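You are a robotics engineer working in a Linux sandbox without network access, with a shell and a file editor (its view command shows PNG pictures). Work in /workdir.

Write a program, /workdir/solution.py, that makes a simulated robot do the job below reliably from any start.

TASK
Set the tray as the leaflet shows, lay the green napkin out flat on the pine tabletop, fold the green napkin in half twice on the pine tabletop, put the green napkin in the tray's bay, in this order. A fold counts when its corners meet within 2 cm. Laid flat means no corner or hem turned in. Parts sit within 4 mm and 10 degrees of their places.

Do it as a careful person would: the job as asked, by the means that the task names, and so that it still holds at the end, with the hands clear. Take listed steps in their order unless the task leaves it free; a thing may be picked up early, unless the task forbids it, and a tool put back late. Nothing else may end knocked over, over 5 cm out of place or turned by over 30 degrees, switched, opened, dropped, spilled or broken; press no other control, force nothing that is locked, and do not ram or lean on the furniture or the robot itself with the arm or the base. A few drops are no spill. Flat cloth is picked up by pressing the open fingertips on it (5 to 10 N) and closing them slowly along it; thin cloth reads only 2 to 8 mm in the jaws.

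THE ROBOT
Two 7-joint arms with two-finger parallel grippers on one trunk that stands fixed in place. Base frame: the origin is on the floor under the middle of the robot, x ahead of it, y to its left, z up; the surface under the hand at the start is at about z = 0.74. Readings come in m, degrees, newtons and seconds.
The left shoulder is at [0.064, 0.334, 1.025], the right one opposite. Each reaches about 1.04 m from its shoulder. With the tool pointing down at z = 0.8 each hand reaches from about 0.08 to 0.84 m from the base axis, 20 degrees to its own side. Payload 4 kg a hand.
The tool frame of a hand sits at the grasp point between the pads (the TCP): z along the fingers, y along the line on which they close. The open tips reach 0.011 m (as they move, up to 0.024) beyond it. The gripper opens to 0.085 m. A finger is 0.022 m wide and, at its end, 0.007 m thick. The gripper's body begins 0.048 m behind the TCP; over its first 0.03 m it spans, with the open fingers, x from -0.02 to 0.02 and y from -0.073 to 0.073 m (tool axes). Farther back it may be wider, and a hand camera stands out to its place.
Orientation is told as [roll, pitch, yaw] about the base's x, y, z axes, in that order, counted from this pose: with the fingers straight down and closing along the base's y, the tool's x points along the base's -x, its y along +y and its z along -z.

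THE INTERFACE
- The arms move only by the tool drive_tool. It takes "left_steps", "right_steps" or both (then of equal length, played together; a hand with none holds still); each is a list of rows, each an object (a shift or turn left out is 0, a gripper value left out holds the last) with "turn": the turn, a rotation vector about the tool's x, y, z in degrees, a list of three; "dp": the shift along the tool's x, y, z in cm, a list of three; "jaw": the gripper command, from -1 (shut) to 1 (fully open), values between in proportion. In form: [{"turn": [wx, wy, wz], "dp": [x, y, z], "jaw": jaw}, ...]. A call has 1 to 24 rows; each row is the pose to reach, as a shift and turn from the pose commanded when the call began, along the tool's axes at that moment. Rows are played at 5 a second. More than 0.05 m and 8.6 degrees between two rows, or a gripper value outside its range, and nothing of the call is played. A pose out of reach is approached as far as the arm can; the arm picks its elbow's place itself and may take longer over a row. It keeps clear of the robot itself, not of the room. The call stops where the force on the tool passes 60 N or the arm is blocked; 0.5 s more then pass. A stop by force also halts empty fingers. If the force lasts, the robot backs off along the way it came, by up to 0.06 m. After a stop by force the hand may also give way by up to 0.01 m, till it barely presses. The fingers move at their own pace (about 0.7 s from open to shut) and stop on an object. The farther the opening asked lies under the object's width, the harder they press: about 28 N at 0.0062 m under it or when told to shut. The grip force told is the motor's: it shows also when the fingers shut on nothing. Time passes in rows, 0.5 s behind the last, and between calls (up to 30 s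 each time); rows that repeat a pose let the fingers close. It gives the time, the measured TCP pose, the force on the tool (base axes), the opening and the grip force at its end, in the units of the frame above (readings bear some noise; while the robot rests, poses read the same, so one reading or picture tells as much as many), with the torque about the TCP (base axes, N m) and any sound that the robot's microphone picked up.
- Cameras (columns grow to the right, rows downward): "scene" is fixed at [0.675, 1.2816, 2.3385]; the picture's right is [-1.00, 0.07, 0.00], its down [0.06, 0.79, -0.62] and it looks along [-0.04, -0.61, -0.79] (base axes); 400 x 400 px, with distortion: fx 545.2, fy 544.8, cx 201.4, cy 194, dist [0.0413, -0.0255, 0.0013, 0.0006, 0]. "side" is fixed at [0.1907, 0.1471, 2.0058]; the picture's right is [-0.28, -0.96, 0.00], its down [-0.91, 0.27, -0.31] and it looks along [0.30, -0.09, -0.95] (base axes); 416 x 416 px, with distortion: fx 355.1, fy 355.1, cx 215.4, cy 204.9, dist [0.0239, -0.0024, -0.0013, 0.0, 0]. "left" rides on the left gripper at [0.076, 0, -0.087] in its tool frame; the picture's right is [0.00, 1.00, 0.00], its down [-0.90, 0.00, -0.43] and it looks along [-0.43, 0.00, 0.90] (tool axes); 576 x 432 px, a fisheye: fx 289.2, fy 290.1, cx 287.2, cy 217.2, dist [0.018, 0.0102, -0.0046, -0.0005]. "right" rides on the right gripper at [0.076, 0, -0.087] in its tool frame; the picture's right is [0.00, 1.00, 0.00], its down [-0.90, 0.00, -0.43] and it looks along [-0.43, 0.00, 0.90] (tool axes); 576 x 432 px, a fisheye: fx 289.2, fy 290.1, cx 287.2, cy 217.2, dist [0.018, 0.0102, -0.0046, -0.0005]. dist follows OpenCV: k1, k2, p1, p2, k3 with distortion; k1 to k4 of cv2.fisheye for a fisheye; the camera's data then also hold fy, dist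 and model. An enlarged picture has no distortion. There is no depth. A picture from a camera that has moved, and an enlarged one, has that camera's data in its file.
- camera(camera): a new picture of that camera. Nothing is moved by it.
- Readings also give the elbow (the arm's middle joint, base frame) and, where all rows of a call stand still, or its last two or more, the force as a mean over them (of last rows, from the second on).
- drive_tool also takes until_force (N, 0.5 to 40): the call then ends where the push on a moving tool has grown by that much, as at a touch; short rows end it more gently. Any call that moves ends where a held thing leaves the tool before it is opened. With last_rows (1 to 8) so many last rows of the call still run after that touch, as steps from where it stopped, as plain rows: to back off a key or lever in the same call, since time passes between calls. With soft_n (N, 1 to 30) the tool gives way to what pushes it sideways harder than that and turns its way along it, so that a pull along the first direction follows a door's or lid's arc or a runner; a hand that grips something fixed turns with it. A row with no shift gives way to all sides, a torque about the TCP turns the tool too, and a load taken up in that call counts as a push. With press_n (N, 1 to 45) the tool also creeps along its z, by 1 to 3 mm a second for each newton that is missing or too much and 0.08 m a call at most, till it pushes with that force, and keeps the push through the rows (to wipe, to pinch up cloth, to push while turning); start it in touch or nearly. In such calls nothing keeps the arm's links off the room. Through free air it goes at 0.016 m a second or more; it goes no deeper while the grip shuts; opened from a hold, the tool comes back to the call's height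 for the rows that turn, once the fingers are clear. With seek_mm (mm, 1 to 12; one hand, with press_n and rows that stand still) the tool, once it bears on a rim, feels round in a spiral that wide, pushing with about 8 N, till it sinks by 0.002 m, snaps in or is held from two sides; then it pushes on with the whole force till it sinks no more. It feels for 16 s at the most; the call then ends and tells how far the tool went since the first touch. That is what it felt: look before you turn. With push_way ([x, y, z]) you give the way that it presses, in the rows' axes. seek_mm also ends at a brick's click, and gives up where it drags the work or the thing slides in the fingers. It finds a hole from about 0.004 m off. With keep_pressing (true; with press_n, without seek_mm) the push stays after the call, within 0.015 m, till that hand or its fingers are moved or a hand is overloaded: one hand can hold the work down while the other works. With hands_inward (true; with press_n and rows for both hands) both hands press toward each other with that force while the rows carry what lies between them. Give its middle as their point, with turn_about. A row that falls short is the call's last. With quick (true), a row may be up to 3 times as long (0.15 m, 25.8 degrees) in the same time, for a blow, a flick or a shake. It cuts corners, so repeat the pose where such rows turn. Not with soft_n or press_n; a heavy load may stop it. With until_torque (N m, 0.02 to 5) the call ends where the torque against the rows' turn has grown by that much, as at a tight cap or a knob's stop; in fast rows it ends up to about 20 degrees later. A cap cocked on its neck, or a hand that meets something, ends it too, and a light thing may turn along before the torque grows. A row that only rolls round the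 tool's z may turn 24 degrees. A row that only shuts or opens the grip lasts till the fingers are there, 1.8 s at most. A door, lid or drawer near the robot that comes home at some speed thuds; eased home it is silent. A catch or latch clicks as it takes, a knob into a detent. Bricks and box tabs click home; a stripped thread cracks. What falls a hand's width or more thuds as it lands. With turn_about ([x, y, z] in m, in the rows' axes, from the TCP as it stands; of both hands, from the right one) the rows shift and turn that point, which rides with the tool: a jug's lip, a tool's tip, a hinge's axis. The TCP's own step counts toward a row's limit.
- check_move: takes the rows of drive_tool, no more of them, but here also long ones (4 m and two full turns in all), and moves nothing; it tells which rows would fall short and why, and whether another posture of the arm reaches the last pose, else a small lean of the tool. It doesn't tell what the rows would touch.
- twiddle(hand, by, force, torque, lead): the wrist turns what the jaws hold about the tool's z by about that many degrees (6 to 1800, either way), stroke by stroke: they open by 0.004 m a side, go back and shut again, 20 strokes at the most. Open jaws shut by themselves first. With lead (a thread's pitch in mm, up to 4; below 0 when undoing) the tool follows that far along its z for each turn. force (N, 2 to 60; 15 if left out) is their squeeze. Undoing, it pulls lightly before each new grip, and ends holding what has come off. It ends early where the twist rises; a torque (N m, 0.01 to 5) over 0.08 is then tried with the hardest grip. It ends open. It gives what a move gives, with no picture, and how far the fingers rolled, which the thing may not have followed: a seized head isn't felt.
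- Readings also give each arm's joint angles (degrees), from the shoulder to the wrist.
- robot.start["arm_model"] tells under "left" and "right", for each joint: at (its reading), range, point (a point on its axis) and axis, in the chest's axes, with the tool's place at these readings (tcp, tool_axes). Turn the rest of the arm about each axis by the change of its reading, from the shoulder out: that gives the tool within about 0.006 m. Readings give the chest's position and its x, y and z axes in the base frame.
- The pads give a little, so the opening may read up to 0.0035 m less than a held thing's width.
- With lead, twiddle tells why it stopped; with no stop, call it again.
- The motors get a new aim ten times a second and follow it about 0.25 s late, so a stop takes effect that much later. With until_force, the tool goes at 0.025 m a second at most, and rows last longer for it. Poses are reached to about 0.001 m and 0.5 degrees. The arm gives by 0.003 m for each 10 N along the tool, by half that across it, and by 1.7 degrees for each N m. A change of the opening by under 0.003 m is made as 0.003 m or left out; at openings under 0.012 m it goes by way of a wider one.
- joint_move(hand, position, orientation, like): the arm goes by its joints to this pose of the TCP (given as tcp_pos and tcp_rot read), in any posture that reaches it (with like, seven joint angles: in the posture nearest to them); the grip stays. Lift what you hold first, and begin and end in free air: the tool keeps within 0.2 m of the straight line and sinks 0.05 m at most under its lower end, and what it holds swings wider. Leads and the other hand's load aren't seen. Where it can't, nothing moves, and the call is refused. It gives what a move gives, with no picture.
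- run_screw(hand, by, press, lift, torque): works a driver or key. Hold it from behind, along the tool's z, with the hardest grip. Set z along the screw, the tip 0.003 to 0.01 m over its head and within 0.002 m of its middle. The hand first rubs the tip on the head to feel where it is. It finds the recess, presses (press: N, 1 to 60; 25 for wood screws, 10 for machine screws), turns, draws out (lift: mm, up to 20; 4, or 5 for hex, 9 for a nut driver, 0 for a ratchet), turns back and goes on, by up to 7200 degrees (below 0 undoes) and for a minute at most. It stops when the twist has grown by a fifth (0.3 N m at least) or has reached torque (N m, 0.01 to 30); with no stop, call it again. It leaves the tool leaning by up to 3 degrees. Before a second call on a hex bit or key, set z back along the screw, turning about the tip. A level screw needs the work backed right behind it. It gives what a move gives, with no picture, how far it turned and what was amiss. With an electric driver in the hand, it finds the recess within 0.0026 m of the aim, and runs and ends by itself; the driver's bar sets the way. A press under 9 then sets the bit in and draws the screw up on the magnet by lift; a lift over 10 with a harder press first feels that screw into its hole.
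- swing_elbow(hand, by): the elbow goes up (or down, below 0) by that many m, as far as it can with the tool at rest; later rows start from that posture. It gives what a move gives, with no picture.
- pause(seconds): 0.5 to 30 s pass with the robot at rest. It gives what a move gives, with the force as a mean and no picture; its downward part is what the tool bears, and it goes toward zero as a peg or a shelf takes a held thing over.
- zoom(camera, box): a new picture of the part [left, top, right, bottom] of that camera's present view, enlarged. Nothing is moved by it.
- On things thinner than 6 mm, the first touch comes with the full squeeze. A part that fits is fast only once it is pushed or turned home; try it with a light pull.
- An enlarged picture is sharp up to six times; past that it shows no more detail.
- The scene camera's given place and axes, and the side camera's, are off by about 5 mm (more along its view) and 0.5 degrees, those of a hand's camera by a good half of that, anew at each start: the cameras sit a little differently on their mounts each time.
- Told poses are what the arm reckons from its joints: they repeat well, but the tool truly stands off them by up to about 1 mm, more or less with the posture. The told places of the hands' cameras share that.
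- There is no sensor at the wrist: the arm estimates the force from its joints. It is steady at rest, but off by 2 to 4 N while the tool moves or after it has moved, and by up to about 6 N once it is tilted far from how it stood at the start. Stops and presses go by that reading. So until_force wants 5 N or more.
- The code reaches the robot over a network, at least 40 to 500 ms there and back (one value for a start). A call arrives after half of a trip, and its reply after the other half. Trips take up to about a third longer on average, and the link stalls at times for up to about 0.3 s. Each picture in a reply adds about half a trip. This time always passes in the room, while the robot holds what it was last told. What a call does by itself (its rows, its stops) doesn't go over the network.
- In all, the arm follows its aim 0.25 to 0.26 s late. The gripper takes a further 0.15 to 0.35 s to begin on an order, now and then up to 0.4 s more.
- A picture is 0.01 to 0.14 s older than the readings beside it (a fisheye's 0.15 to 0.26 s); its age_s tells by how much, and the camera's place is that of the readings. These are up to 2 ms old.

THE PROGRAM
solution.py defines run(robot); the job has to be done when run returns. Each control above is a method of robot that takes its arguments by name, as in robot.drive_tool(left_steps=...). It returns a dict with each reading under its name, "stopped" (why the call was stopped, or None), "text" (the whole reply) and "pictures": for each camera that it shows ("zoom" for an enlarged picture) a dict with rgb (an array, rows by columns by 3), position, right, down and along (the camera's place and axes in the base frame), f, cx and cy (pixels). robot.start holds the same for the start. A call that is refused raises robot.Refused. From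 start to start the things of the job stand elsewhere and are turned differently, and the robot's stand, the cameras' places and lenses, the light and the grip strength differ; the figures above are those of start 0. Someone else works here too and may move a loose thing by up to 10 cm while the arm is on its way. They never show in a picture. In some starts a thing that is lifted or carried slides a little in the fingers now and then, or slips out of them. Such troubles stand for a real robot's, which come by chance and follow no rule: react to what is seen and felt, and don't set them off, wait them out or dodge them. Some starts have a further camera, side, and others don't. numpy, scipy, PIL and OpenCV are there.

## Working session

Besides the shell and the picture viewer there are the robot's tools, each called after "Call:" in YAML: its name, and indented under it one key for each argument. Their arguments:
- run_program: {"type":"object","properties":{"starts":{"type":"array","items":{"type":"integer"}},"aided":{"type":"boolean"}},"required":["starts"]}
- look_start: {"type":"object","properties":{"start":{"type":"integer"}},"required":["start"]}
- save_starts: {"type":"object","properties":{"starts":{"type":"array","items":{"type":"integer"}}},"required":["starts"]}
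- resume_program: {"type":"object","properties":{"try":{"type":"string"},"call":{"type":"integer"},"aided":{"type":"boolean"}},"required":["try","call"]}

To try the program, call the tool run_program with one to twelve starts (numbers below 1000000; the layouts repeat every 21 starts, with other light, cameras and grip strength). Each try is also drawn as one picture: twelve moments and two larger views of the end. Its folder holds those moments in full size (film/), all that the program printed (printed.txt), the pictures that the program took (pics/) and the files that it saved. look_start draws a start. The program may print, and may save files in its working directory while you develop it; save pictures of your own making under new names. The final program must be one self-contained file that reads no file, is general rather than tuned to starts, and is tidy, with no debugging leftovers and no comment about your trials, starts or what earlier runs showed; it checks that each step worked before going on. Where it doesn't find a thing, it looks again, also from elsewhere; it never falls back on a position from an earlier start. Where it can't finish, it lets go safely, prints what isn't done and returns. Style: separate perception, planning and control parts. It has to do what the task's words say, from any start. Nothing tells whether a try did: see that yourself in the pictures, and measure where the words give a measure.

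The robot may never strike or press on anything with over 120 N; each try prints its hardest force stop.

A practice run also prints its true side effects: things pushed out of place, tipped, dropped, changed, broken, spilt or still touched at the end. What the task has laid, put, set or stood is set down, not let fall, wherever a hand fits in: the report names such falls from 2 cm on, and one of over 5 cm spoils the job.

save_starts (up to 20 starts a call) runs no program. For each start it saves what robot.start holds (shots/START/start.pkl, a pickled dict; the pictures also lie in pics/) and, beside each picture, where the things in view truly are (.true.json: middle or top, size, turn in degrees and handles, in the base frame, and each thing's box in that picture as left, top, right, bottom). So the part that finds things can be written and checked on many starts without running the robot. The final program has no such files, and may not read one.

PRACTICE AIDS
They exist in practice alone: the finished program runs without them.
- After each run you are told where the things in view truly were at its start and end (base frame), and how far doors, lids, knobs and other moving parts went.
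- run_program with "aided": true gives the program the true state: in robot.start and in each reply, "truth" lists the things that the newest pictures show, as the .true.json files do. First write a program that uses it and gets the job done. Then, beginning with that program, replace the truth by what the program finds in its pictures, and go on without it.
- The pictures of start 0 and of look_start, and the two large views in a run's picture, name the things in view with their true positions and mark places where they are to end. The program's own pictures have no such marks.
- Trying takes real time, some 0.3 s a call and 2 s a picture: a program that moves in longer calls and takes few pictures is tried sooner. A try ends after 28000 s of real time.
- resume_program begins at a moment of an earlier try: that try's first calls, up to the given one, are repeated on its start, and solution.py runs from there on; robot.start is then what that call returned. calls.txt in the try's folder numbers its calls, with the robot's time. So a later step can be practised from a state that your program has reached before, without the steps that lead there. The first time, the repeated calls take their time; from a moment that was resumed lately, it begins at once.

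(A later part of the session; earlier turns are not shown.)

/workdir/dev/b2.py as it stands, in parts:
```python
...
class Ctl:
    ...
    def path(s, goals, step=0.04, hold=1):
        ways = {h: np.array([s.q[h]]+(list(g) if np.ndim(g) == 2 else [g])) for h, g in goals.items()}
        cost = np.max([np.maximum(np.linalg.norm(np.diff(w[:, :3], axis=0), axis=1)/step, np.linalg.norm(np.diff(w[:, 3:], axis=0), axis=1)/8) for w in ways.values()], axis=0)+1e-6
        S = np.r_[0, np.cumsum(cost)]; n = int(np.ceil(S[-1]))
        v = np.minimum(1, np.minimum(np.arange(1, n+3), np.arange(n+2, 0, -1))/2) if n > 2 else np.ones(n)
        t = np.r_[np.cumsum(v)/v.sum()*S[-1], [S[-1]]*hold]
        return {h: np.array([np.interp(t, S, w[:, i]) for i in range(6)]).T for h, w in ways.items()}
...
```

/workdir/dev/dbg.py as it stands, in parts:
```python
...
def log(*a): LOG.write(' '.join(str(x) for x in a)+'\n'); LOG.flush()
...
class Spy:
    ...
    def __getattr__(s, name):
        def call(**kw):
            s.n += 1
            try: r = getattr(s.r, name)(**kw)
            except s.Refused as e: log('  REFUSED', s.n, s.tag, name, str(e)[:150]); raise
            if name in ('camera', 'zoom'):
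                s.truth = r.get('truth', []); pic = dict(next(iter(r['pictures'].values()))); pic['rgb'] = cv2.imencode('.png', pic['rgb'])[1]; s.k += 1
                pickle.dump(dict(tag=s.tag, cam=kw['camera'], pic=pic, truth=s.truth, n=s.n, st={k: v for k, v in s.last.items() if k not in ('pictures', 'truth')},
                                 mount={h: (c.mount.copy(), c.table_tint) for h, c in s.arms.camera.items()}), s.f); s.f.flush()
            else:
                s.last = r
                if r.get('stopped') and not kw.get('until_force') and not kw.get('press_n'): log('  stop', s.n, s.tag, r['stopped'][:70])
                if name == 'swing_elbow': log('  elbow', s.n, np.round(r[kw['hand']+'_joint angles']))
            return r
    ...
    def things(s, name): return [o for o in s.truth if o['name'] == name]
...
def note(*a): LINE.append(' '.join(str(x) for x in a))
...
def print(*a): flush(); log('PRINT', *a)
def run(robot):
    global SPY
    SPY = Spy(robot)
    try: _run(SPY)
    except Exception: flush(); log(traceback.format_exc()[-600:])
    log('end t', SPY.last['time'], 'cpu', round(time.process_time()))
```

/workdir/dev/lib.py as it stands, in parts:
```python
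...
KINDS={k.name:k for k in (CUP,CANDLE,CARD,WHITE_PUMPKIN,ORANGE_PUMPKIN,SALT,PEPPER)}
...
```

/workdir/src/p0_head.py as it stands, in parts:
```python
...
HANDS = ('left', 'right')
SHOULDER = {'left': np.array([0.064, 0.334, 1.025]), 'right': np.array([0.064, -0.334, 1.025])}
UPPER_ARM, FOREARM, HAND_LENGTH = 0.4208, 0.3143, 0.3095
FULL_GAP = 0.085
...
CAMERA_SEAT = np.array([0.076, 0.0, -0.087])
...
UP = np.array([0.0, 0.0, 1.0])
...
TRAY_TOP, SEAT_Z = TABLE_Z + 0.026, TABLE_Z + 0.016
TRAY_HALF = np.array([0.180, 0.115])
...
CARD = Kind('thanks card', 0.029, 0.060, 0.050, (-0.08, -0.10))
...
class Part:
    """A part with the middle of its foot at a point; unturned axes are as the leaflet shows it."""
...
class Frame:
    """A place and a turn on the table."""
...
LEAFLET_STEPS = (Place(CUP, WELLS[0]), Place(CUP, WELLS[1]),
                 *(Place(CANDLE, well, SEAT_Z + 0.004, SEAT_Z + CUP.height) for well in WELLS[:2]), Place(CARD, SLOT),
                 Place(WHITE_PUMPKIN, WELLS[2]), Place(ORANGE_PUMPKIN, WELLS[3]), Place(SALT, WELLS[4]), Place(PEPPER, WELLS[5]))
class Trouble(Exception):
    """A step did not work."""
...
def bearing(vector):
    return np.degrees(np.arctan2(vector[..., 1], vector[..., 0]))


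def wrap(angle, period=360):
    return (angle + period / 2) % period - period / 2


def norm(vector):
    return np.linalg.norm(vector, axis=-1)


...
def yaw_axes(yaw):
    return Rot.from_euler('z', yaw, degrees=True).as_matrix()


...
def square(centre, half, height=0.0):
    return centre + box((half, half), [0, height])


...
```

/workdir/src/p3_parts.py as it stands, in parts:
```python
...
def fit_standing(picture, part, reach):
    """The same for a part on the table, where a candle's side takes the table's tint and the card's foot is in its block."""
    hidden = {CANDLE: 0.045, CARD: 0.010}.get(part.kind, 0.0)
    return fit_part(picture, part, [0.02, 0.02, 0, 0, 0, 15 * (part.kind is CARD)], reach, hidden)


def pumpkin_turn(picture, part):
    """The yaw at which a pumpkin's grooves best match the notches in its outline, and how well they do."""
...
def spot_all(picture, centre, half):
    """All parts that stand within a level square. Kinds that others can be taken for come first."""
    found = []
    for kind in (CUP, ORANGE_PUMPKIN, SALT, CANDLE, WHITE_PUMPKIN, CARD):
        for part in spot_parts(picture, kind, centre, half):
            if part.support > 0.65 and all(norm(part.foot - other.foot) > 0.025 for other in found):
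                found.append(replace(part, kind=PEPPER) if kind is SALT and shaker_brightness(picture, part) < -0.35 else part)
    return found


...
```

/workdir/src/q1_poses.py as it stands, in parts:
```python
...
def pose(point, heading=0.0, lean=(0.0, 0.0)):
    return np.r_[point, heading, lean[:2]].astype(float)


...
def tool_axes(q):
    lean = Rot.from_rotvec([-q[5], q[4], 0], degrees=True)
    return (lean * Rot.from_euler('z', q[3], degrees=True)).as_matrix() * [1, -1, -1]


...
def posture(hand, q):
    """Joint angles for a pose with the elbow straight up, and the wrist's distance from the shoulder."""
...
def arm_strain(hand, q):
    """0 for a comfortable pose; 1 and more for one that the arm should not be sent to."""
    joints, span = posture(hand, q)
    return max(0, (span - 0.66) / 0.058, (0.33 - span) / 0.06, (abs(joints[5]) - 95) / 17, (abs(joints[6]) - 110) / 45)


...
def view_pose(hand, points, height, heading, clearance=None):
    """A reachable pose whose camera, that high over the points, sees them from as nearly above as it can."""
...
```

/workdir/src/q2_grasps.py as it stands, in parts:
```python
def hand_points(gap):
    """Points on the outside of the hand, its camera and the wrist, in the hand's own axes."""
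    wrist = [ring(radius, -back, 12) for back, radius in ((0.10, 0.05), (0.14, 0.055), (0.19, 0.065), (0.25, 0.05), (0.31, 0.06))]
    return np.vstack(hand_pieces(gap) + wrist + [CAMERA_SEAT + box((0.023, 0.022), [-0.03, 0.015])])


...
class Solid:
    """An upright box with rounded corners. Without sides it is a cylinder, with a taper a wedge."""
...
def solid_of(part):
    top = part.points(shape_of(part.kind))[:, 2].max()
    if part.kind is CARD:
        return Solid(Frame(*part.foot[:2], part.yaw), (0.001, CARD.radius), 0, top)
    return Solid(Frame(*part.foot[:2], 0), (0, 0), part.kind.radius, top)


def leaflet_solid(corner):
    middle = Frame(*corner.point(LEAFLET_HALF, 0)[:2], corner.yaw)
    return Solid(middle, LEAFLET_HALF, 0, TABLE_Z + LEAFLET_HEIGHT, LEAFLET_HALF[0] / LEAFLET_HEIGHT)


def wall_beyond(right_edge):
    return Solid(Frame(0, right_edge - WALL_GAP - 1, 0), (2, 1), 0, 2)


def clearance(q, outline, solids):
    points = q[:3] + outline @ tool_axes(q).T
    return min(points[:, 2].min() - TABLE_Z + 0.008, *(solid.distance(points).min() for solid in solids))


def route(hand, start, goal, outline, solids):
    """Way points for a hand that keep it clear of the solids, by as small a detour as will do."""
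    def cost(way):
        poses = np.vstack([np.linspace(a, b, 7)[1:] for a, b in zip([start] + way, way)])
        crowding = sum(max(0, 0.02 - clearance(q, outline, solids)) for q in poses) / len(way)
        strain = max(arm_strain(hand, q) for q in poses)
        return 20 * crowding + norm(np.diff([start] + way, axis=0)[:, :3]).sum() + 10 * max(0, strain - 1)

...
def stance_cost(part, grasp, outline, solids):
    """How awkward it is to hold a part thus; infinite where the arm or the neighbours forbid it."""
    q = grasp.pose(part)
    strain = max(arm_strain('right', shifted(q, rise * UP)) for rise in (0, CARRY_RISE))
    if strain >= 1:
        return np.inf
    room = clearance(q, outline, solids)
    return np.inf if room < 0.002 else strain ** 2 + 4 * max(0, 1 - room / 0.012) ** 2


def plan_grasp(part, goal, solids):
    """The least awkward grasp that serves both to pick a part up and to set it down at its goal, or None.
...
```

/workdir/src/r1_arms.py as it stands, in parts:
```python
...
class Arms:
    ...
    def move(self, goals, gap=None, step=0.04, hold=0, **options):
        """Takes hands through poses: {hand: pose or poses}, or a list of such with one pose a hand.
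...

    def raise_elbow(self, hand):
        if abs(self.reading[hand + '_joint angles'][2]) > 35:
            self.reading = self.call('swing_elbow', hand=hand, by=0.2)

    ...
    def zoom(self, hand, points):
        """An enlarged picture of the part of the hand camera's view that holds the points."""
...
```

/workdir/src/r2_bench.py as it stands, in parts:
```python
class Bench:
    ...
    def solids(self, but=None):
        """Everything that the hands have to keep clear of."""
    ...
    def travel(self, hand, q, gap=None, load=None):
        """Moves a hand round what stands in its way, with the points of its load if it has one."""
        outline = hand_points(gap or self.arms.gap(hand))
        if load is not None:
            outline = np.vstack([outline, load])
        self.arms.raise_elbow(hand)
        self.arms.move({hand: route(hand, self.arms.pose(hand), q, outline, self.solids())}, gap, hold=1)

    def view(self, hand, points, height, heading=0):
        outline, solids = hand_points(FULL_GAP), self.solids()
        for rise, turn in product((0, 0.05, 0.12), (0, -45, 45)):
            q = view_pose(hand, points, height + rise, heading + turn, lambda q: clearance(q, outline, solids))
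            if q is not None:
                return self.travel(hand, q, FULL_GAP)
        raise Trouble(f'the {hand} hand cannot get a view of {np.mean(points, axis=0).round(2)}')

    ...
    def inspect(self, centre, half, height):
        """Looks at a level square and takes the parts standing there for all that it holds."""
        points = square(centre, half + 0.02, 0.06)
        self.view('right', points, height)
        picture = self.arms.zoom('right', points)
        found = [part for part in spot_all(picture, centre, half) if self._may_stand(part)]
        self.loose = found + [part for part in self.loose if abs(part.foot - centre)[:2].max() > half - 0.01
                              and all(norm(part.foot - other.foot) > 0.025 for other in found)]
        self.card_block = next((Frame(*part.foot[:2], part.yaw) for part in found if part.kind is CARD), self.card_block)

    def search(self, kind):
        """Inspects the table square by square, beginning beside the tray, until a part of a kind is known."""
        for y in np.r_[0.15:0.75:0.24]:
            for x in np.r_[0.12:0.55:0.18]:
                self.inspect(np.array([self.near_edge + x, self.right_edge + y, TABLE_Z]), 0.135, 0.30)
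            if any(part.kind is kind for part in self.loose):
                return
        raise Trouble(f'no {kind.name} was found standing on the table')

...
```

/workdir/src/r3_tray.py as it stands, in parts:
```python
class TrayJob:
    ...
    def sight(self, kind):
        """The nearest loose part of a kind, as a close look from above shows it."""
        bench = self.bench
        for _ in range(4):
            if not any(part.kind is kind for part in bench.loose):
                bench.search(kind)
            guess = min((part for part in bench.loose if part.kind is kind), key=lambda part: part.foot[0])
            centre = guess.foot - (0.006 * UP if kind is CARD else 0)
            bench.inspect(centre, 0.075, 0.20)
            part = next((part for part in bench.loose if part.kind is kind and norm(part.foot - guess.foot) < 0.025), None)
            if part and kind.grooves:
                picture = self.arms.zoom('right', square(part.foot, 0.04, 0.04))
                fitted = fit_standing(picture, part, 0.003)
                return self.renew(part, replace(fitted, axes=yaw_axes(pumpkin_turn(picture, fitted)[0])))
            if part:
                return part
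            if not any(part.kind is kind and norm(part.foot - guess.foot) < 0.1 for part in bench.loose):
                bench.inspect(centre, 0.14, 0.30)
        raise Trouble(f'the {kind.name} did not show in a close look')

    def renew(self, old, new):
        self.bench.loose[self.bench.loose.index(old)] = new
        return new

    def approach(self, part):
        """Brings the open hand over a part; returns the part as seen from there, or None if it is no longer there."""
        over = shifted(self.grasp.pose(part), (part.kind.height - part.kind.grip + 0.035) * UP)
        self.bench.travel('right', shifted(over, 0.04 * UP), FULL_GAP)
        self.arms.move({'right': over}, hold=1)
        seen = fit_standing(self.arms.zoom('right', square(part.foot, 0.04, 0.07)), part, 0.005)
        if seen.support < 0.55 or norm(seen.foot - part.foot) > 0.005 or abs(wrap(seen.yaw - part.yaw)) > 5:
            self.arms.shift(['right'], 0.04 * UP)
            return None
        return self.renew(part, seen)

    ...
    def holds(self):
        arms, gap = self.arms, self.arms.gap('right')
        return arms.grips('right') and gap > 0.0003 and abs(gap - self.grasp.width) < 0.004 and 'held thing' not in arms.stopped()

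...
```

```bash
cd /workdir && python - <<'E'
import re
def sub(p,a,b,n=1):
    s=open(p).read(); assert a in s,(p,a); open(p,'w').write(s.replace(a,b))
sub('src/q1_poses.py','''(abs(joints[5]) - 95) / 17, (abs(joints[6]) - 110) / 45)
''','''(abs(joints[5]) - 95) / 17, (28 - joints[5]) / 16,
               (abs(joints[6]) - 110) / 45)


def elbow_of(hand, q):
    """Where the elbow is when it stands straight up."""
    joints = posture(hand, q)[0]
    return SHOULDER[hand] + UPPER_ARM * Rot.from_euler('ZY', [joints[0] * (-1 if hand == 'left' else 1), joints[1]], degrees=True).apply(UP)
''')
sub('src/q2_grasps.py','''def clearance(q, outline, solids):
    points = q[:3] + outline @ tool_axes(q).T
''','''def clearance(hand, q, outline, solids):
    """How far a hand and its elbow keep from the solids. The arm swings its elbow to the right as the hand turns left."""
    elbow = elbow_of(hand, q)
    elbow[1] -= ELBOW_ROOM + 0.0008 * max(0, q[3] - bearing(elbow - SHOULDER[hand]))
    points = np.vstack([q[:3] + outline @ tool_axes(q).T, elbow])
''')
sub('src/q2_grasps.py','clearance(q, outline, solids)) for q','clearance(hand, q, outline, solids)) for q')
sub('src/q2_grasps.py',"room = clearance(q, outline","room = clearance('right', q, outline")
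sub('src/r2_bench.py',"lambda q: clearance(q, outline","lambda q: clearance(hand, q, outline")
sub('src/p0_head.py',"UPPER_ARM, FOREARM, HAND_LENGTH = 0.4208, 0.3143, 0.3095","UPPER_ARM, FOREARM, HAND_LENGTH, ELBOW_ROOM = 0.4208, 0.3143, 0.3095, 0.075")
sub('src/r1_arms.py','''    def raise_elbow(self, hand):
        if abs(self.reading[hand + '_joint angles'][2]) > 35:
''','''    def raise_elbow(self, hand, tolerance=0.06):
        if norm(self.reading[hand + '_elbow'] - elbow_of(hand, self.pose(hand))) > tolerance:
''')
sub('src/r2_bench.py','''        self.arms.raise_elbow(hand)
        self.arms.move({hand: route(hand, self.arms.pose(hand), q, outline, self.solids())}, gap, hold=1)
''','''        self.mind_elbow(hand)
        self.arms.move({hand: route(hand, self.arms.pose(hand), q, outline, self.solids())}, gap, hold=1)

    def mind_elbow(self, hand):
        near_wall = self.right_edge is not None and self.arms.reading[hand + '_elbow'][1] < self.right_edge + 0.09
        self.arms.raise_elbow(hand, 0.025 if near_wall else 0.07)
''')
sub('src/r2_bench.py','''        """Looks at a level square and takes the parts standing there for all that it holds."""''','''        """Looks at a level square; notes and returns the parts that stand there."""''')
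sub('src/r2_bench.py','''        self.loose = found + [part for part in self.loose if abs(part.foot - centre)[:2].max() > half - 0.01
                              and all(norm(part.foot - other.foot) > 0.025 for other in found)]
        self.card_block = next((Frame(*part.foot[:2], part.yaw) for part in found if part.kind is CARD), self.card_block)
''','''        self.loose = found + [part for part in self.loose if all(norm(part.foot - other.foot) > 0.025 for other in found)]
        self.card_block = next((Frame(*part.foot[:2], part.yaw) for part in found if part.kind is CARD), self.card_block)
        return found
''')
sub('src/r2_bench.py','0.135, 0.30)','0.135, 0.37)')
sub('src/p3_parts.py',"if part.support > 0.65 and all","if part.support > (0.85 if kind is CARD else 0.63) and all")
s=open('src/r3_tray.py').read(); a=s.index("            bench.inspect(centre, 0.075"); b=s.index("        raise Trouble(f'the {kind.name} did not show")
s=s[:a]+'''            found = [part for part in bench.inspect(centre, 0.075, 0.20) if part.kind is kind]
            part = next((part for part in found if norm(part.foot - guess.foot) < 0.025), None)
            if part and kind.grooves:
                picture = self.arms.zoom('right', square(part.foot, 0.04, 0.04))
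                fitted = fit_standing(picture, part, 0.003)
                return self.renew(part, replace(fitted, axes=yaw_axes(pumpkin_turn(picture, fitted)[0])))
            if part:
                return part
            bench.loose = [part for part in bench.loose if part is not guess]
            bench.inspect(centre, 0.135, 0.37)
'''+s[b:]
s=s.replace("        self.arms.move({'right': over}, hold=1)\n","        self.bench.mind_elbow('right')\n        self.arms.move({'right': over}, hold=1)\n")
open('src/r3_tray.py','w').write(s)
sub('dev/dbg.py',"log('  stop', s.n, s.tag, r['stopped'][:70])","log('  stop', s.n, s.tag, r['stopped'][:70], *([np.round(r[h+'_joint angles']) for h in HANDS]+[r[h+'_elbow'] for h in HANDS]+[r[h+'_tcp_pos'] for h in HANDS] if 'held' not in r['stopped'] else []))\n                s.ymin = min(getattr(s, 'ymin', 0), r['right_elbow'][1])")
sub('dev/dbg.py',"log('  elbow', s.n, np.round(r[kw['hand']+'_joint angles']))","note('E%d' % (1000*norm(r[kw['hand']+'_elbow']-elbow_of(kw['hand'], s.arms.pose(kw['hand'])))))")
sub('dev/dbg.py',"'cpu', round(time.process_time()))","'cpu', round(time.process_time()), 'elbow y', SPY.ymin)")
E
dev/build.sh dev/dbg.py; cat > dev/t9.py <<'E'
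import sys,time; sys.path.insert(0,'/workdir/dev')
from lib import *
from truth import things
for s in range(21):
    T=things(s); t=[o for o in T if o['name']=='guest tray'][0]['centre']; tray=Frame(t[0],t[1],0); ly=-0.014 if s==13 else -0.035 if s==1 else -0.103 if s==19 else -0.142 if s==8 else -0.09
    parts=[Part(KINDS[o['name']],np.r_[o['centre'][:2],o['foot_top_z'][0]],yaw_axes(wrap(o['yaw']+90))) for o in T if o['name'] in KINDS]
    card=[p for p in parts if p.kind is CARD][0]
    fixed=[Solid(tray,TRAY_HALF,0,TRAY_TOP),leaflet_solid(Frame(t[0]+.203,t[1]+ly,0)),wall_beyond(t[1]-.43),Solid(Frame(*card.foot[:2],card.yaw),(.0175,.045),0,.756)]; done=[]; out=[]; t0=time.time()
    for pl in LEAFLET_STEPS:
        kind=pl.kind; c=[p for p in parts if p.kind is kind]
        if not c: out.append('-'); continue
        part=min(c,key=lambda p:p.foot[0]); parts.remove(part); goal=pl.part(tray); S=fixed+[solid_of(p) for p in parts+done]
        g=plan_grasp(part,goal,S); v=view_pose('right',square(part.foot,.095,.06),.2,0,lambda q:clearance('right',q,hand_points(.085),S))
        eye=v is not None and v[:3]+tool_axes(v)@CAMERA_SEAT
        out.append((g and '%d/%d/%d'%(g.heading,g.pitch,g.turn) or 'NONE')+('b%d'%round(100*norm((eye-part.foot)[:2])) if v is not None else 'NOVIEW')); done.append(goal)
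    print(s,*out,round(time.time()-t0,1))
E
python dev/t9.py
```

```text
1267 solution.py
0 20/0/-20b0 10/-10/-10b6 0/0/0b0 0/0/0b0 5/0/-5b6 0/0/3b0 -30/0/-9b0 -50/0/0b0 50/0/0b0 4.0
1 40/-10/-10b0 0/-10/0b6 60/-20/-30b0 30/-10/-10b0 3/-20/-3b6 70/0/-164b0 -50/0/14b0 0/-10/0b6 50/0/0b0 5.0
2 70/-28/-40b6 20/-20/0b6 -60/-28/80b0 10/-20/0b6 -10/-28/11b10 -50/-10/55b0 -20/-10/15b0 50/-20/-10b0 50/-10/0b6 6.0
3 30/-20/0b0 10/-10/0b6 60/-20/-30b0 0/-42/-10b10 -19/-20/20b6 -120/-10/182b0 60/-10/3b0 50/-20/-10b0 50/-10/0b0 5.7
4 0/-10/0b0 0/-20/0b6 0/-10/0b0 0/0/0b6 21/-10/-21b6 50/0/-46b0 -60/0/23b0 -50/0/0b0 50/0/0b0 4.6
5 30/-20/0b6 0/-20/0b6 30/-20/0b0 0/-20/0b6 34/-28/-34b10 110/-10/-114b0 50/-10/-4b0 10/-20/-10b6 10/-10/40b6 5.7
6 0/-10/0b0 30/0/-30b6 0/-10/0b6 0/-10/0b6 -3/-10/3b6 -80/0/83b0 -30/0/-8b0 -10/-20/0b10 50/0/0b0 4.9
7 -80/-10/80b0 0/0/0b0 10/-10/0b0 -130/20/20b10 -1/-10/1b6 120/0/-123b0 -40/0/2b0 -50/-10/0b0 50/0/0b0 5.0
8 20/-10/0b0 0/0/0b0 0/-10/0b0 -10/-20/0b10 -22/-10/22b6 -20/0/22b0 -40/0/2b0 -50/0/0b0 50/0/0b0 4.8
9 0/0/0b3 0/0/0b6 40/-10/-30b0 0/0/0b0 -26/-10/26b6 80/0/-167b0 -30/0/-5b0 -50/0/0b0 50/0/0b0 5.0
10 20/0/-20b0 0/-10/0b6 -50/-10/50b0 0/0/0b0 8/0/-8b6 60/0/-64b6 -30/0/-8b0 -40/10/0b0 50/0/0b0 4.7
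11 0/-10/0b0 0/0/0b0 0/-10/0b0 0/-10/0b0 53/-28/37b6 140/0/-136b6 -40/0/3b0 -50/0/0b0 50/0/0b0 5.2
12 0/0/0b0 -70/0/0b6 0/0/0b0 0/0/0b0 -1/0/1b6 -150/0/172b0 -60/0/16b0 -50/0/0b0 50/-10/0b0 5.1
13 0/-10/0b6 0/-10/0b6 10/-10/0b0 0/0/0b6 -36/-20/36b6 80/0/-162b0 -30/0/-7b0 -50/-10/0b0 50/0/0b0 5.2
14 10/-10/0b6 0/-20/0b6 10/-10/0b3 0/-10/0b6 -6/-10/6b6 -60/0/55b0 -30/0/-9b0 60/-10/-20b0 50/0/0b0 5.5
15 -90/-10/90b0 0/0/0b0 10/-10/0b6 0/-20/0b10 -19/-10/19b6 -50/0/54b0 -40/0/5b0 -50/0/0b0 50/0/0b0 2.7
16 0/0/0b0 0/0/0b6 0/0/0b0 0/0/0b0 0/0/0b0 60/0/-65b0 -60/0/22b0 -50/0/0b0 0/10/0b0 2.6
17 30/-10/0b0 0/0/0b0 80/-10/-50b0 0/-20/0b10 -24/-10/24b6 -20/-10/120b6 -20/0/-16b0 -50/-10/0b0 50/0/0b0 2.9
18 50/-20/-20b0 10/-10/0b6 -60/-20/80b0 0/-28/0b10 2/-20/-2b10 -120/-10/155b0 40/-10/-8b0 60/-20/-20b0 50/-10/0b0 3.3
19 20/-10/0b0 -130/10/30b6 80/-10/-50b0 0/-10/0b6 39/-10/-39b6 20/0/-21b0 -30/0/-11b0 -50/0/0b0 50/0/0b0 3.1
20 0/-10/0b0 0/-10/0b6 0/0/0b0 0/0/0b0 -6/-10/6b6 120/0/-137b0 -70/0/30b0 -50/0/0b0 50/0/0b0 2.8
```

```bash
cd /workdir; ls; wc -l src/*; cat dev/build.sh; cat src/p0_head.py
```

```text
dev
pics
runs
shots
solution.py
src
start0
  177 src/p0_head.py
  169 src/p1_camera.py
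   61 src/p2_tray.py
  114 src/p3_parts.py
  113 src/q1_poses.py
  137 src/q2_grasps.py
  113 src/r1_arms.py
  121 src/r2_bench.py
  162 src/r3_tray.py
   25 src/r9_run.py
 1192 total
#!/bin/bash
# build.sh [dev files to append]; no args = final program
cd /workdir; cat src/p*.py src/q*.py src/r*.py "$@" > solution.py; python -m pyflakes solution.py 2>/dev/null; python -c "import ast;ast.parse(open('solution.py').read())"; wc -l solution.py
"""Sets the guest tray as its leaflet shows, folds the napkin twice and lays it in the tray's bay.

Lengths are in metres and angles in degrees, in the robot's base frame.
"""
from dataclasses import dataclass, replace
from itertools import product

import cv2
import numpy as np
from scipy import ndimage, optimize
from scipy.spatial.transform import Rotation as Rot

# ======================================================================================================
# The robot and the things of the job
# ======================================================================================================

HANDS = ('left', 'right')
SHOULDER = {'left': np.array([0.064, 0.334, 1.025]), 'right': np.array([0.064, -0.334, 1.025])}
UPPER_ARM, FOREARM, HAND_LENGTH, ELBOW_ROOM = 0.4208, 0.3143, 0.3095, 0.075
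FULL_GAP = 0.085
CARRY_RISE = 0.09
CAMERA_SEAT = np.array([0.076, 0.0, -0.087])
CAMERA_AXES = np.array([[0, 1, 0], [-0.9026, 0, -0.4304], [-0.4304, 0, 0.9026]]).T
UP = np.array([0.0, 0.0, 1.0])

TABLE_Z, WALL_GAP = 0.740, 0.04
TRAY_TOP, SEAT_Z = TABLE_Z + 0.026, TABLE_Z + 0.016
TRAY_HALF = np.array([0.180, 0.115])
BAY_CENTRE, BAY_HALF, BAY_Z = np.array([-0.0625, 0.0]), np.array([0.1113, 0.108]), TABLE_Z + 0.008
WELLS = [(0.138, 0.074, 0.0245), (0.138, -0.074, 0.0245), (0.0795, 0.027, 0.0215), (0.0795, -0.027, 0.0215),
         (0.0795, 0.081, 0.0175), (0.0795, -0.081, 0.0175)]
SLOT, SLOT_HALF = (0.142, 0.0), (0.0015, 0.030)
CARD_BLOCK_HALF, CARD_BLOCK_TOP = (0.0175, 0.045), TABLE_Z + 0.016
LEAFLET_HALF, LEAFLET_HEIGHT = np.array([0.097, 0.210]), 0.265
PINE_TINT, WALNUT_TINT, PAPER_TINT = np.array([0.18, 0.31]), np.array([0.12, -0.05]), np.array([-0.12, -0.20])


@dataclass(frozen=True)
class Kind:
    """A kind of part. grip is the height at which the pads take it; profile gives the radii and heights of what
    shows the tint; grooves are the bearings of a pumpkin's grooves as it stands in the leaflet."""
    name: str
    radius: float
    height: float
    grip: float
    tint: tuple
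    profile: tuple = ()
    grooves: tuple = ()


PUMPKIN_PROFILE = ((0.009, 0.0), (0.015, 0.005), (0.0185, 0.011), (0.0193, 0.018), (0.0186, 0.024), (0.016, 0.030), (0.010, 0.034))
CAP_PROFILE = ((0.0135, 0.047), (0.0135, 0.052), (0.011, 0.056), (0.006, 0.058))
CUP = Kind('copper cup', 0.023, 0.040, 0.029, (0.30, 0.15), ((0.0231, 0.0), (0.0232, 0.041)))
CANDLE = Kind('votive candle', 0.018, 0.063, 0.056, (-0.07, -0.06), ((0.018, 0.0), (0.018, 0.063)))
CARD = Kind('thanks card', 0.029, 0.060, 0.050, (-0.08, -0.10))
WHITE_PUMPKIN = Kind('mini white pumpkin', 0.0195, 0.033, 0.024, (-0.08, -0.09), PUMPKIN_PROFILE,
                     (25, 54, 90, 120, 166, 201, 239, 266, 305, 340))
ORANGE_PUMPKIN = Kind('mini orange pumpkin', 0.0195, 0.034, 0.024, (0.35, 0.35), PUMPKIN_PROFILE,
                      (18, 58, 90, 124, 155, 202, 238, 273, 301, 340))
SALT = Kind('salt shaker', 0.016, 0.058, 0.038, (0.03, 0.35), CAP_PROFILE)
PEPPER = Kind('pepper shaker', 0.016, 0.058, 0.038, (0.03, 0.35), CAP_PROFILE)


@dataclass(frozen=True, eq=False)
class Part:
    """A part with the middle of its foot at a point; unturned axes are as the leaflet shows it."""
    kind: Kind
    foot: np.ndarray
    axes: np.ndarray
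    support: float = 1.0

    @property
    def yaw(self):
        return bearing(self.axes[:, 0])

    def points(self, local):
        return self.foot + local @ self.axes.T


@dataclass(frozen=True)
class Frame:
    """A place and a turn on the table."""
    x: float
    y: float
    yaw: float

    def point(self, local, z):
        local = np.asarray(local, float)
        return (np.array([self.x, self.y, 0]) + local[..., :1] * unit(self.yaw) + local[..., 1:2] * unit(self.yaw + 90)
                + np.asarray(z)[..., None] * UP)

    def local(self, points):
        offset = np.asarray(points)[..., :2] - [self.x, self.y]
        return np.stack([offset @ unit(self.yaw)[:2], offset @ unit(self.yaw + 90)[:2]], -1)


@dataclass(frozen=True)
class Place:
    """Where in the tray a part belongs, with the heights of the floor and of the rim of its seat."""
    kind: Kind
    spot: tuple
    floor: float = SEAT_Z
    rim: float = TRAY_TOP

    def part(self, tray, yaw=0.0):
        return Part(self.kind, tray.point(self.spot[:2], self.floor), yaw_axes(tray.yaw + yaw))


LEAFLET_STEPS = (Place(CUP, WELLS[0]), Place(CUP, WELLS[1]),
                 *(Place(CANDLE, well, SEAT_Z + 0.004, SEAT_Z + CUP.height) for well in WELLS[:2]), Place(CARD, SLOT),
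                 Place(WHITE_PUMPKIN, WELLS[2]), Place(ORANGE_PUMPKIN, WELLS[3]), Place(SALT, WELLS[4]), Place(PEPPER, WELLS[5]))


class Trouble(Exception):
    """A step did not work."""


def unit(angle):
    angle = np.radians(angle)
    return np.stack([np.cos(angle), np.sin(angle), 0 * angle], -1)


def bearing(vector):
    return np.degrees(np.arctan2(vector[..., 1], vector[..., 0]))


def wrap(angle, period=360):
    return (angle + period / 2) % period - period / 2


def norm(vector):
    return np.linalg.norm(vector, axis=-1)


def direction(vector):
    return vector / norm(vector)[..., None]


def yaw_axes(yaw):
    return Rot.from_euler('z', yaw, degrees=True).as_matrix()


def argmax(array):
    return np.unravel_index(np.argmax(array), array.shape)


def grid(xs, ys, cell):
    return np.stack(np.meshgrid(np.arange(*xs, cell), np.arange(*ys, cell), indexing='ij'), -1)


def ring(radius, z, count=48):
    return unit(np.linspace(0, 360, count, endpoint=False)) * radius + z * UP


def box(half, levels):
    return np.array([(x * half[0], y * half[1], z) for z in levels for x, y in ((1, 1), (-1, 1), (-1, -1), (1, -1))])


def square(centre, half, height=0.0):
    return centre + box((half, half), [0, height])


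def tip_length(gap):
    """How far the fingertips reach beyond the TCP at an opening."""
    return np.interp(gap, [0, 0.02, 0.035, 0.05, 0.07, FULL_GAP], [0.0245, 0.024, 0.0228, 0.0207, 0.016, 0.011])


def hand_pieces(gap):
    """Convex pieces that make up the fingers and the palm at an opening, as points in the hand's own axes."""
    def section(back, side):
        thick = np.interp(back, [0, 0.015, 0.0375, 0.051, 0.085], [0.007, 0.009, 0.016, 0.032, 0.067 - gap / 2])
        wide = np.interp(back, [0.025, 0.035, 0.055], [0.011, 0.014, 0.020])
        inner = np.interp(back, [0.045, 0.07], [gap / 2, 0.005])
        return [(x, side * y, tip_length(gap) - back) for x in (-wide, 0, wide) for y in np.linspace(inner, gap / 2 + thick, 3)]

    fingers = [np.array(section(back, side) + section(back + 0.0085, side)) for back in np.r_[0:0.08:0.0085] for side in (-1, 1)]
    return fingers + [ring(0.038, -0.075, 12), np.vstack([box((0.02, y), [-0.048, -0.075]) for y in (0.01, 0.03)])]
```

```bash
cd /workdir; cat src/r1_arms.py src/r2_bench.py
```

```text
# ======================================================================================================
# Control
# ======================================================================================================

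class Arms:
    """Moves the hands through poses and takes pictures with their cameras."""

    def __init__(self, robot):
        self.robot = robot
        self.reading = robot.start
        self.heading = dict.fromkeys(HANDS, 0.0)
        self.camera = {hand: Camera(np.zeros(6)) for hand in HANDS}

    def call(self, control, **arguments):
        try:
            return getattr(self.robot, control)(**arguments)
        except self.robot.Refused as refusal:
            raise Trouble(f'{control} was refused: {refusal}') from None

    def pose(self, hand):
        axes = Rot.from_euler('xyz', self.reading[hand + '_tcp_rot'], degrees=True).as_matrix() * [-1, 1, -1]
        return pose_of(self.reading[hand + '_tcp_pos'], axes, self.heading[hand])

    def gap(self, hand):
        return self.reading[hand + '_finger_gap']

    def grips(self, hand):
        return self.reading[hand + '_grasp_force'] > 12

    def stopped(self):
        return self.reading['stopped'] or ''

    def play(self, paths, gap=None, **options):
        """Plays rows of poses, in as many calls as they need, up to the first stop."""
        base = {hand: self.pose(hand) for hand in paths}
        jaw = {} if gap is None else {'jaw': float(np.clip(2 * gap / FULL_GAP - 1, -1, 1))}
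        count = len(next(iter(paths.values())))
        for rows in np.array_split(np.arange(count), -(-count // 24)):
            steps = {}
            for hand, path in paths.items():
                back = tool_axes(base[hand]).T
                steps[hand + '_steps'] = [
                    dict(dp=(100 * back @ (path[row][:3] - base[hand][:3])).tolist(),
                         turn=Rot.from_matrix(back @ tool_axes(path[row])).as_rotvec(degrees=True).tolist(), **jaw)
                    for row in rows]
                self.heading[hand] = (base[hand][3] + path[rows[-1]][3]) / 2
                base[hand] = path[rows[-1]]
            self.reading = self.call('drive_tool', **steps, **options)
            for hand in paths:
                self.heading[hand] = self.pose(hand)[3]
                if options:
                    base[hand] = self.pose(hand)
            if self.stopped() or any(norm((self.pose(hand) - base[hand])[:3]) > 0.02 for hand in paths):
                break

    def move(self, goals, gap=None, step=0.04, hold=0, **options):
        """Takes hands through poses: {hand: pose or poses}, or a list of such with one pose a hand.
        It ends early, without complaint, at a touch that the options ask for or where a held thing is lost."""
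        if isinstance(goals, list):
            goals = {hand: [goal[hand] for goal in goals] for hand in goals[0]}
        goals = {hand: np.atleast_2d(goal) for hand, goal in goals.items()}
        paths = smooth_paths({hand: self.pose(hand) for hand in goals}, goals, step, hold)
        self.play(paths, gap, **options)
        if options:
            return
        if 'held thing' in self.stopped():
            if gap is None:
                return
            done = np.argmin(sum(norm((path - self.pose(hand))[:, :3]) for hand, path in paths.items()))
            self.play({hand: path[done:] for hand, path in paths.items()}, gap)
        for hand, goal in goals.items():
            if norm((self.pose(hand) - goal[-1])[:3]) > 0.015:
                raise Trouble(f'the {hand} hand fell short of its goal: {self.stopped() or "out of reach"}')

    def shift(self, hands, offset, **options):
        self.move({hand: shifted(self.pose(hand), offset) for hand in hands}, **options)

    def wait(self, hands, rows, gap=None, **options):
        self.play({hand: [self.pose(hand)] * rows for hand in hands}, gap, **options)

    def shut(self, hands):
        for rows in (3, 1, 1, 1):
            self.wait(hands, rows, 0.0)
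            if not self.stopped() and all(self.grips(hand) for hand in hands):
                return

    def reseat(self, hand, q):
        """Goes to a pose in free air by the joints, so that the elbow ends up and the wrist unwound."""
        turn = Rot.from_matrix(tool_axes(q) * [-1, 1, -1]).as_euler('xyz', degrees=True)
        self.reading = self.call('joint_move', hand=hand, position=q[:3].tolist(), orientation=turn.tolist(),
                                 like=posture(hand, q)[0].tolist())
        self.heading[hand] = q[3]

    def raise_elbow(self, hand, tolerance=0.06):
        if norm(self.reading[hand + '_elbow'] - elbow_of(hand, self.pose(hand))) > tolerance:
            self.reading = self.call('swing_elbow', hand=hand, by=0.2)

    def look(self, hand):
        return self._picture(hand, self.call('camera', camera=hand)['pictures'][hand])

    def zoom(self, hand, points):
        """An enlarged picture of the part of the hand camera's view that holds the points."""
        axes = tool_axes(self.pose(hand)) @ CAMERA_AXES
        view = self._picture(hand, {**self.robot.start['pictures'][hand], **dict(zip(('right', 'down', 'along'), axes.T))})
        pixels = view.project(np.reshape(points, (-1, 3)))
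        half = np.clip(np.ptp(pixels, axis=0).max() / 2, 20, view.height / 2)
        middle = np.clip((pixels.min(0) + pixels.max(0)) / 2, half, [view.width - half, view.height - half])
        return self._picture(hand, self.call('zoom', camera=hand, box=np.r_[middle - half, middle + half].tolist())['pictures']['zoom'])

    def _picture(self, hand, data):
        return Picture(data, self.camera[hand], self.pose(hand)[:3], self.gap(hand))


class Bench:
    """Takes the cameras to where they see things, and keeps what they have shown of the table."""

    def __init__(self, arms):
        self.arms = arms
        self.tray = self.leaflet = self.card_block = self.near_edge = self.right_edge = None
        self.loose, self.filled = [], []

    def solids(self, but=None):
        """Everything that the hands have to keep clear of."""
        solids = [Solid(self.tray, TRAY_HALF, 0, TRAY_TOP)]
        solids += [solid_of(part) for part in self.loose + [place.part(self.tray) for place in self.filled] if part is not but]
        if self.card_block:
            solids.append(Solid(self.card_block, CARD_BLOCK_HALF, 0, CARD_BLOCK_TOP))
        if self.leaflet:
            solids.append(leaflet_solid(self.leaflet))
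        if self.right_edge is not None:
            solids.append(wall_beyond(self.right_edge))
        return solids

    def travel(self, hand, q, gap=None, load=None):
        """Moves a hand round what stands in its way, with the points of its load if it has one."""
        outline = hand_points(gap or self.arms.gap(hand))
        if load is not None:
            outline = np.vstack([outline, load])
        self.mind_elbow(hand)
        self.arms.move({hand: route(hand, self.arms.pose(hand), q, outline, self.solids())}, gap, hold=1)

    def mind_elbow(self, hand):
        near_wall = self.right_edge is not None and self.arms.reading[hand + '_elbow'][1] < self.right_edge + 0.09
        self.arms.raise_elbow(hand, 0.025 if near_wall else 0.07)

    def view(self, hand, points, height, heading=0):
        outline, solids = hand_points(FULL_GAP), self.solids()
        for rise, turn in product((0, 0.05, 0.12), (0, -45, 45)):
            q = view_pose(hand, points, height + rise, heading + turn, lambda q: clearance(hand, q, outline, solids))
            if q is not None:
                return self.travel(hand, q, FULL_GAP)
        raise Trouble(f'the {hand} hand cannot get a view of {np.mean(points, axis=0).round(2)}')

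    def park(self, hand):
        self.travel(hand, REST[hand], FULL_GAP)

    def get_bearings(self):
        """Finds the tray, the leaflet and the table's edges, and corrects the seats of both cameras on the tray."""
        for hand in HANDS:
            self.arms.reseat(hand, REST[hand])
        pictures = [self.locate_tray()]
        beside = self.tray.point((0, -TRAY_HALF[1] - 0.14), TABLE_Z)
        for offset in ((-0.08, 0), (0.18, 0), (0.10, -0.05), (-0.15, -0.05)):
            self.view('right', square(beside + np.r_[offset, 0], 0.14), 0.39)
            pictures.append(self.arms.look('right'))
            self.leaflet = find_leaflet(pictures[-1], self.tray) if offset[0] > 0 else self.leaflet
            edges = self._edges(pictures, beside)
            if self.leaflet and edges:
                break
        else:
            raise Trouble("the leaflet or the table's edges were not found")
        self.near_edge, self.right_edge = edges
        pictures += [self._tray_picture('right', 0.19, 0), self._tray_picture('right', 0.28, -70)]
        self.tray = fit_tray(pictures, self.tray, 0.008, self.arms.camera['right'])[0]
        self.near_edge, self.right_edge = self._edges(pictures[:-2], beside) or edges
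        self.park('right')
        self.view('left', square(self.tray.point((0, 0.15), TABLE_Z), 0.2), 0.40)
        pictures = [self.arms.look('left'), self._tray_picture('left', 0.18, -20)]
        fit_tray(pictures, self.tray, 0.008, self.arms.camera['left'], movable=False)
        self.park('left')

    def locate_tray(self):
        """Looks over the table from above until the tray shows; returns that picture."""
        for x, y in ((0.45, -0.25), (0.55, -0.10), (0.35, -0.10), (0.50, -0.40)):
            self.arms.move({'right': pose([x, y, 1.15], 0, (-15, 0))}, hold=1)
            picture = self.arms.look('right')
            tray = find_tray(picture)
            if tray:
                self.tray = tray
                return picture
        raise Trouble('the tray was not found')

    def check_tray(self, picture):
        """Takes the tray's place anew from a close picture; tells whether it showed where it was thought to be."""
        tray, support = fit_tray([picture], self.tray, 0.006)
        if support > 0.25:
            self.tray = tray
        return support > 0.25

    def inspect(self, centre, half, height):
        """Looks at a level square; notes and returns the parts that stand there."""
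        points = square(centre, half + 0.02, 0.06)
        self.view('right', points, height)
        picture = self.arms.zoom('right', points)
        found = [part for part in spot_all(picture, centre, half) if self._may_stand(part)]
        self.loose = found + [part for part in self.loose if all(norm(part.foot - other.foot) > 0.025 for other in found)]
        self.card_block = next((Frame(*part.foot[:2], part.yaw) for part in found if part.kind is CARD), self.card_block)
        return found

    def search(self, kind):
        """Inspects the table square by square, beginning beside the tray, until a part of a kind is known."""
        for y in np.r_[0.15:0.75:0.24]:
            for x in np.r_[0.12:0.55:0.18]:
                self.inspect(np.array([self.near_edge + x, self.right_edge + y, TABLE_Z]), 0.135, 0.37)
            if any(part.kind is kind for part in self.loose):
                return
        raise Trouble(f'no {kind.name} was found standing on the table')

    def _may_stand(self, part):
        """Whether a find is a part, rather than a print on the leaflet or something in the tray seen at a wrong height."""
        return all(solid.distance(part.foot[None])[0] > 0.005 for solid in (leaflet_solid(self.leaflet), self.solids()[0]))

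    def _tray_picture(self, hand, height, heading):
        points = self.tray.point((0.115, 0), TRAY_TOP) + box((0.075, 0.125), [0])
        self.view(hand, points, height, heading)
        return self.arms.zoom(hand, points)

    @staticmethod
    def _edges(pictures, origin):
        reaches = [[reach for picture in pictures if (reach := table_edge(picture, origin, outward, half))]
                   for outward, half in ((180, 0.13), (-90, 0.2))]
        return all(reaches) and (origin[0] - np.median(reaches[0]), origin[1] - np.median(reaches[1]))
```

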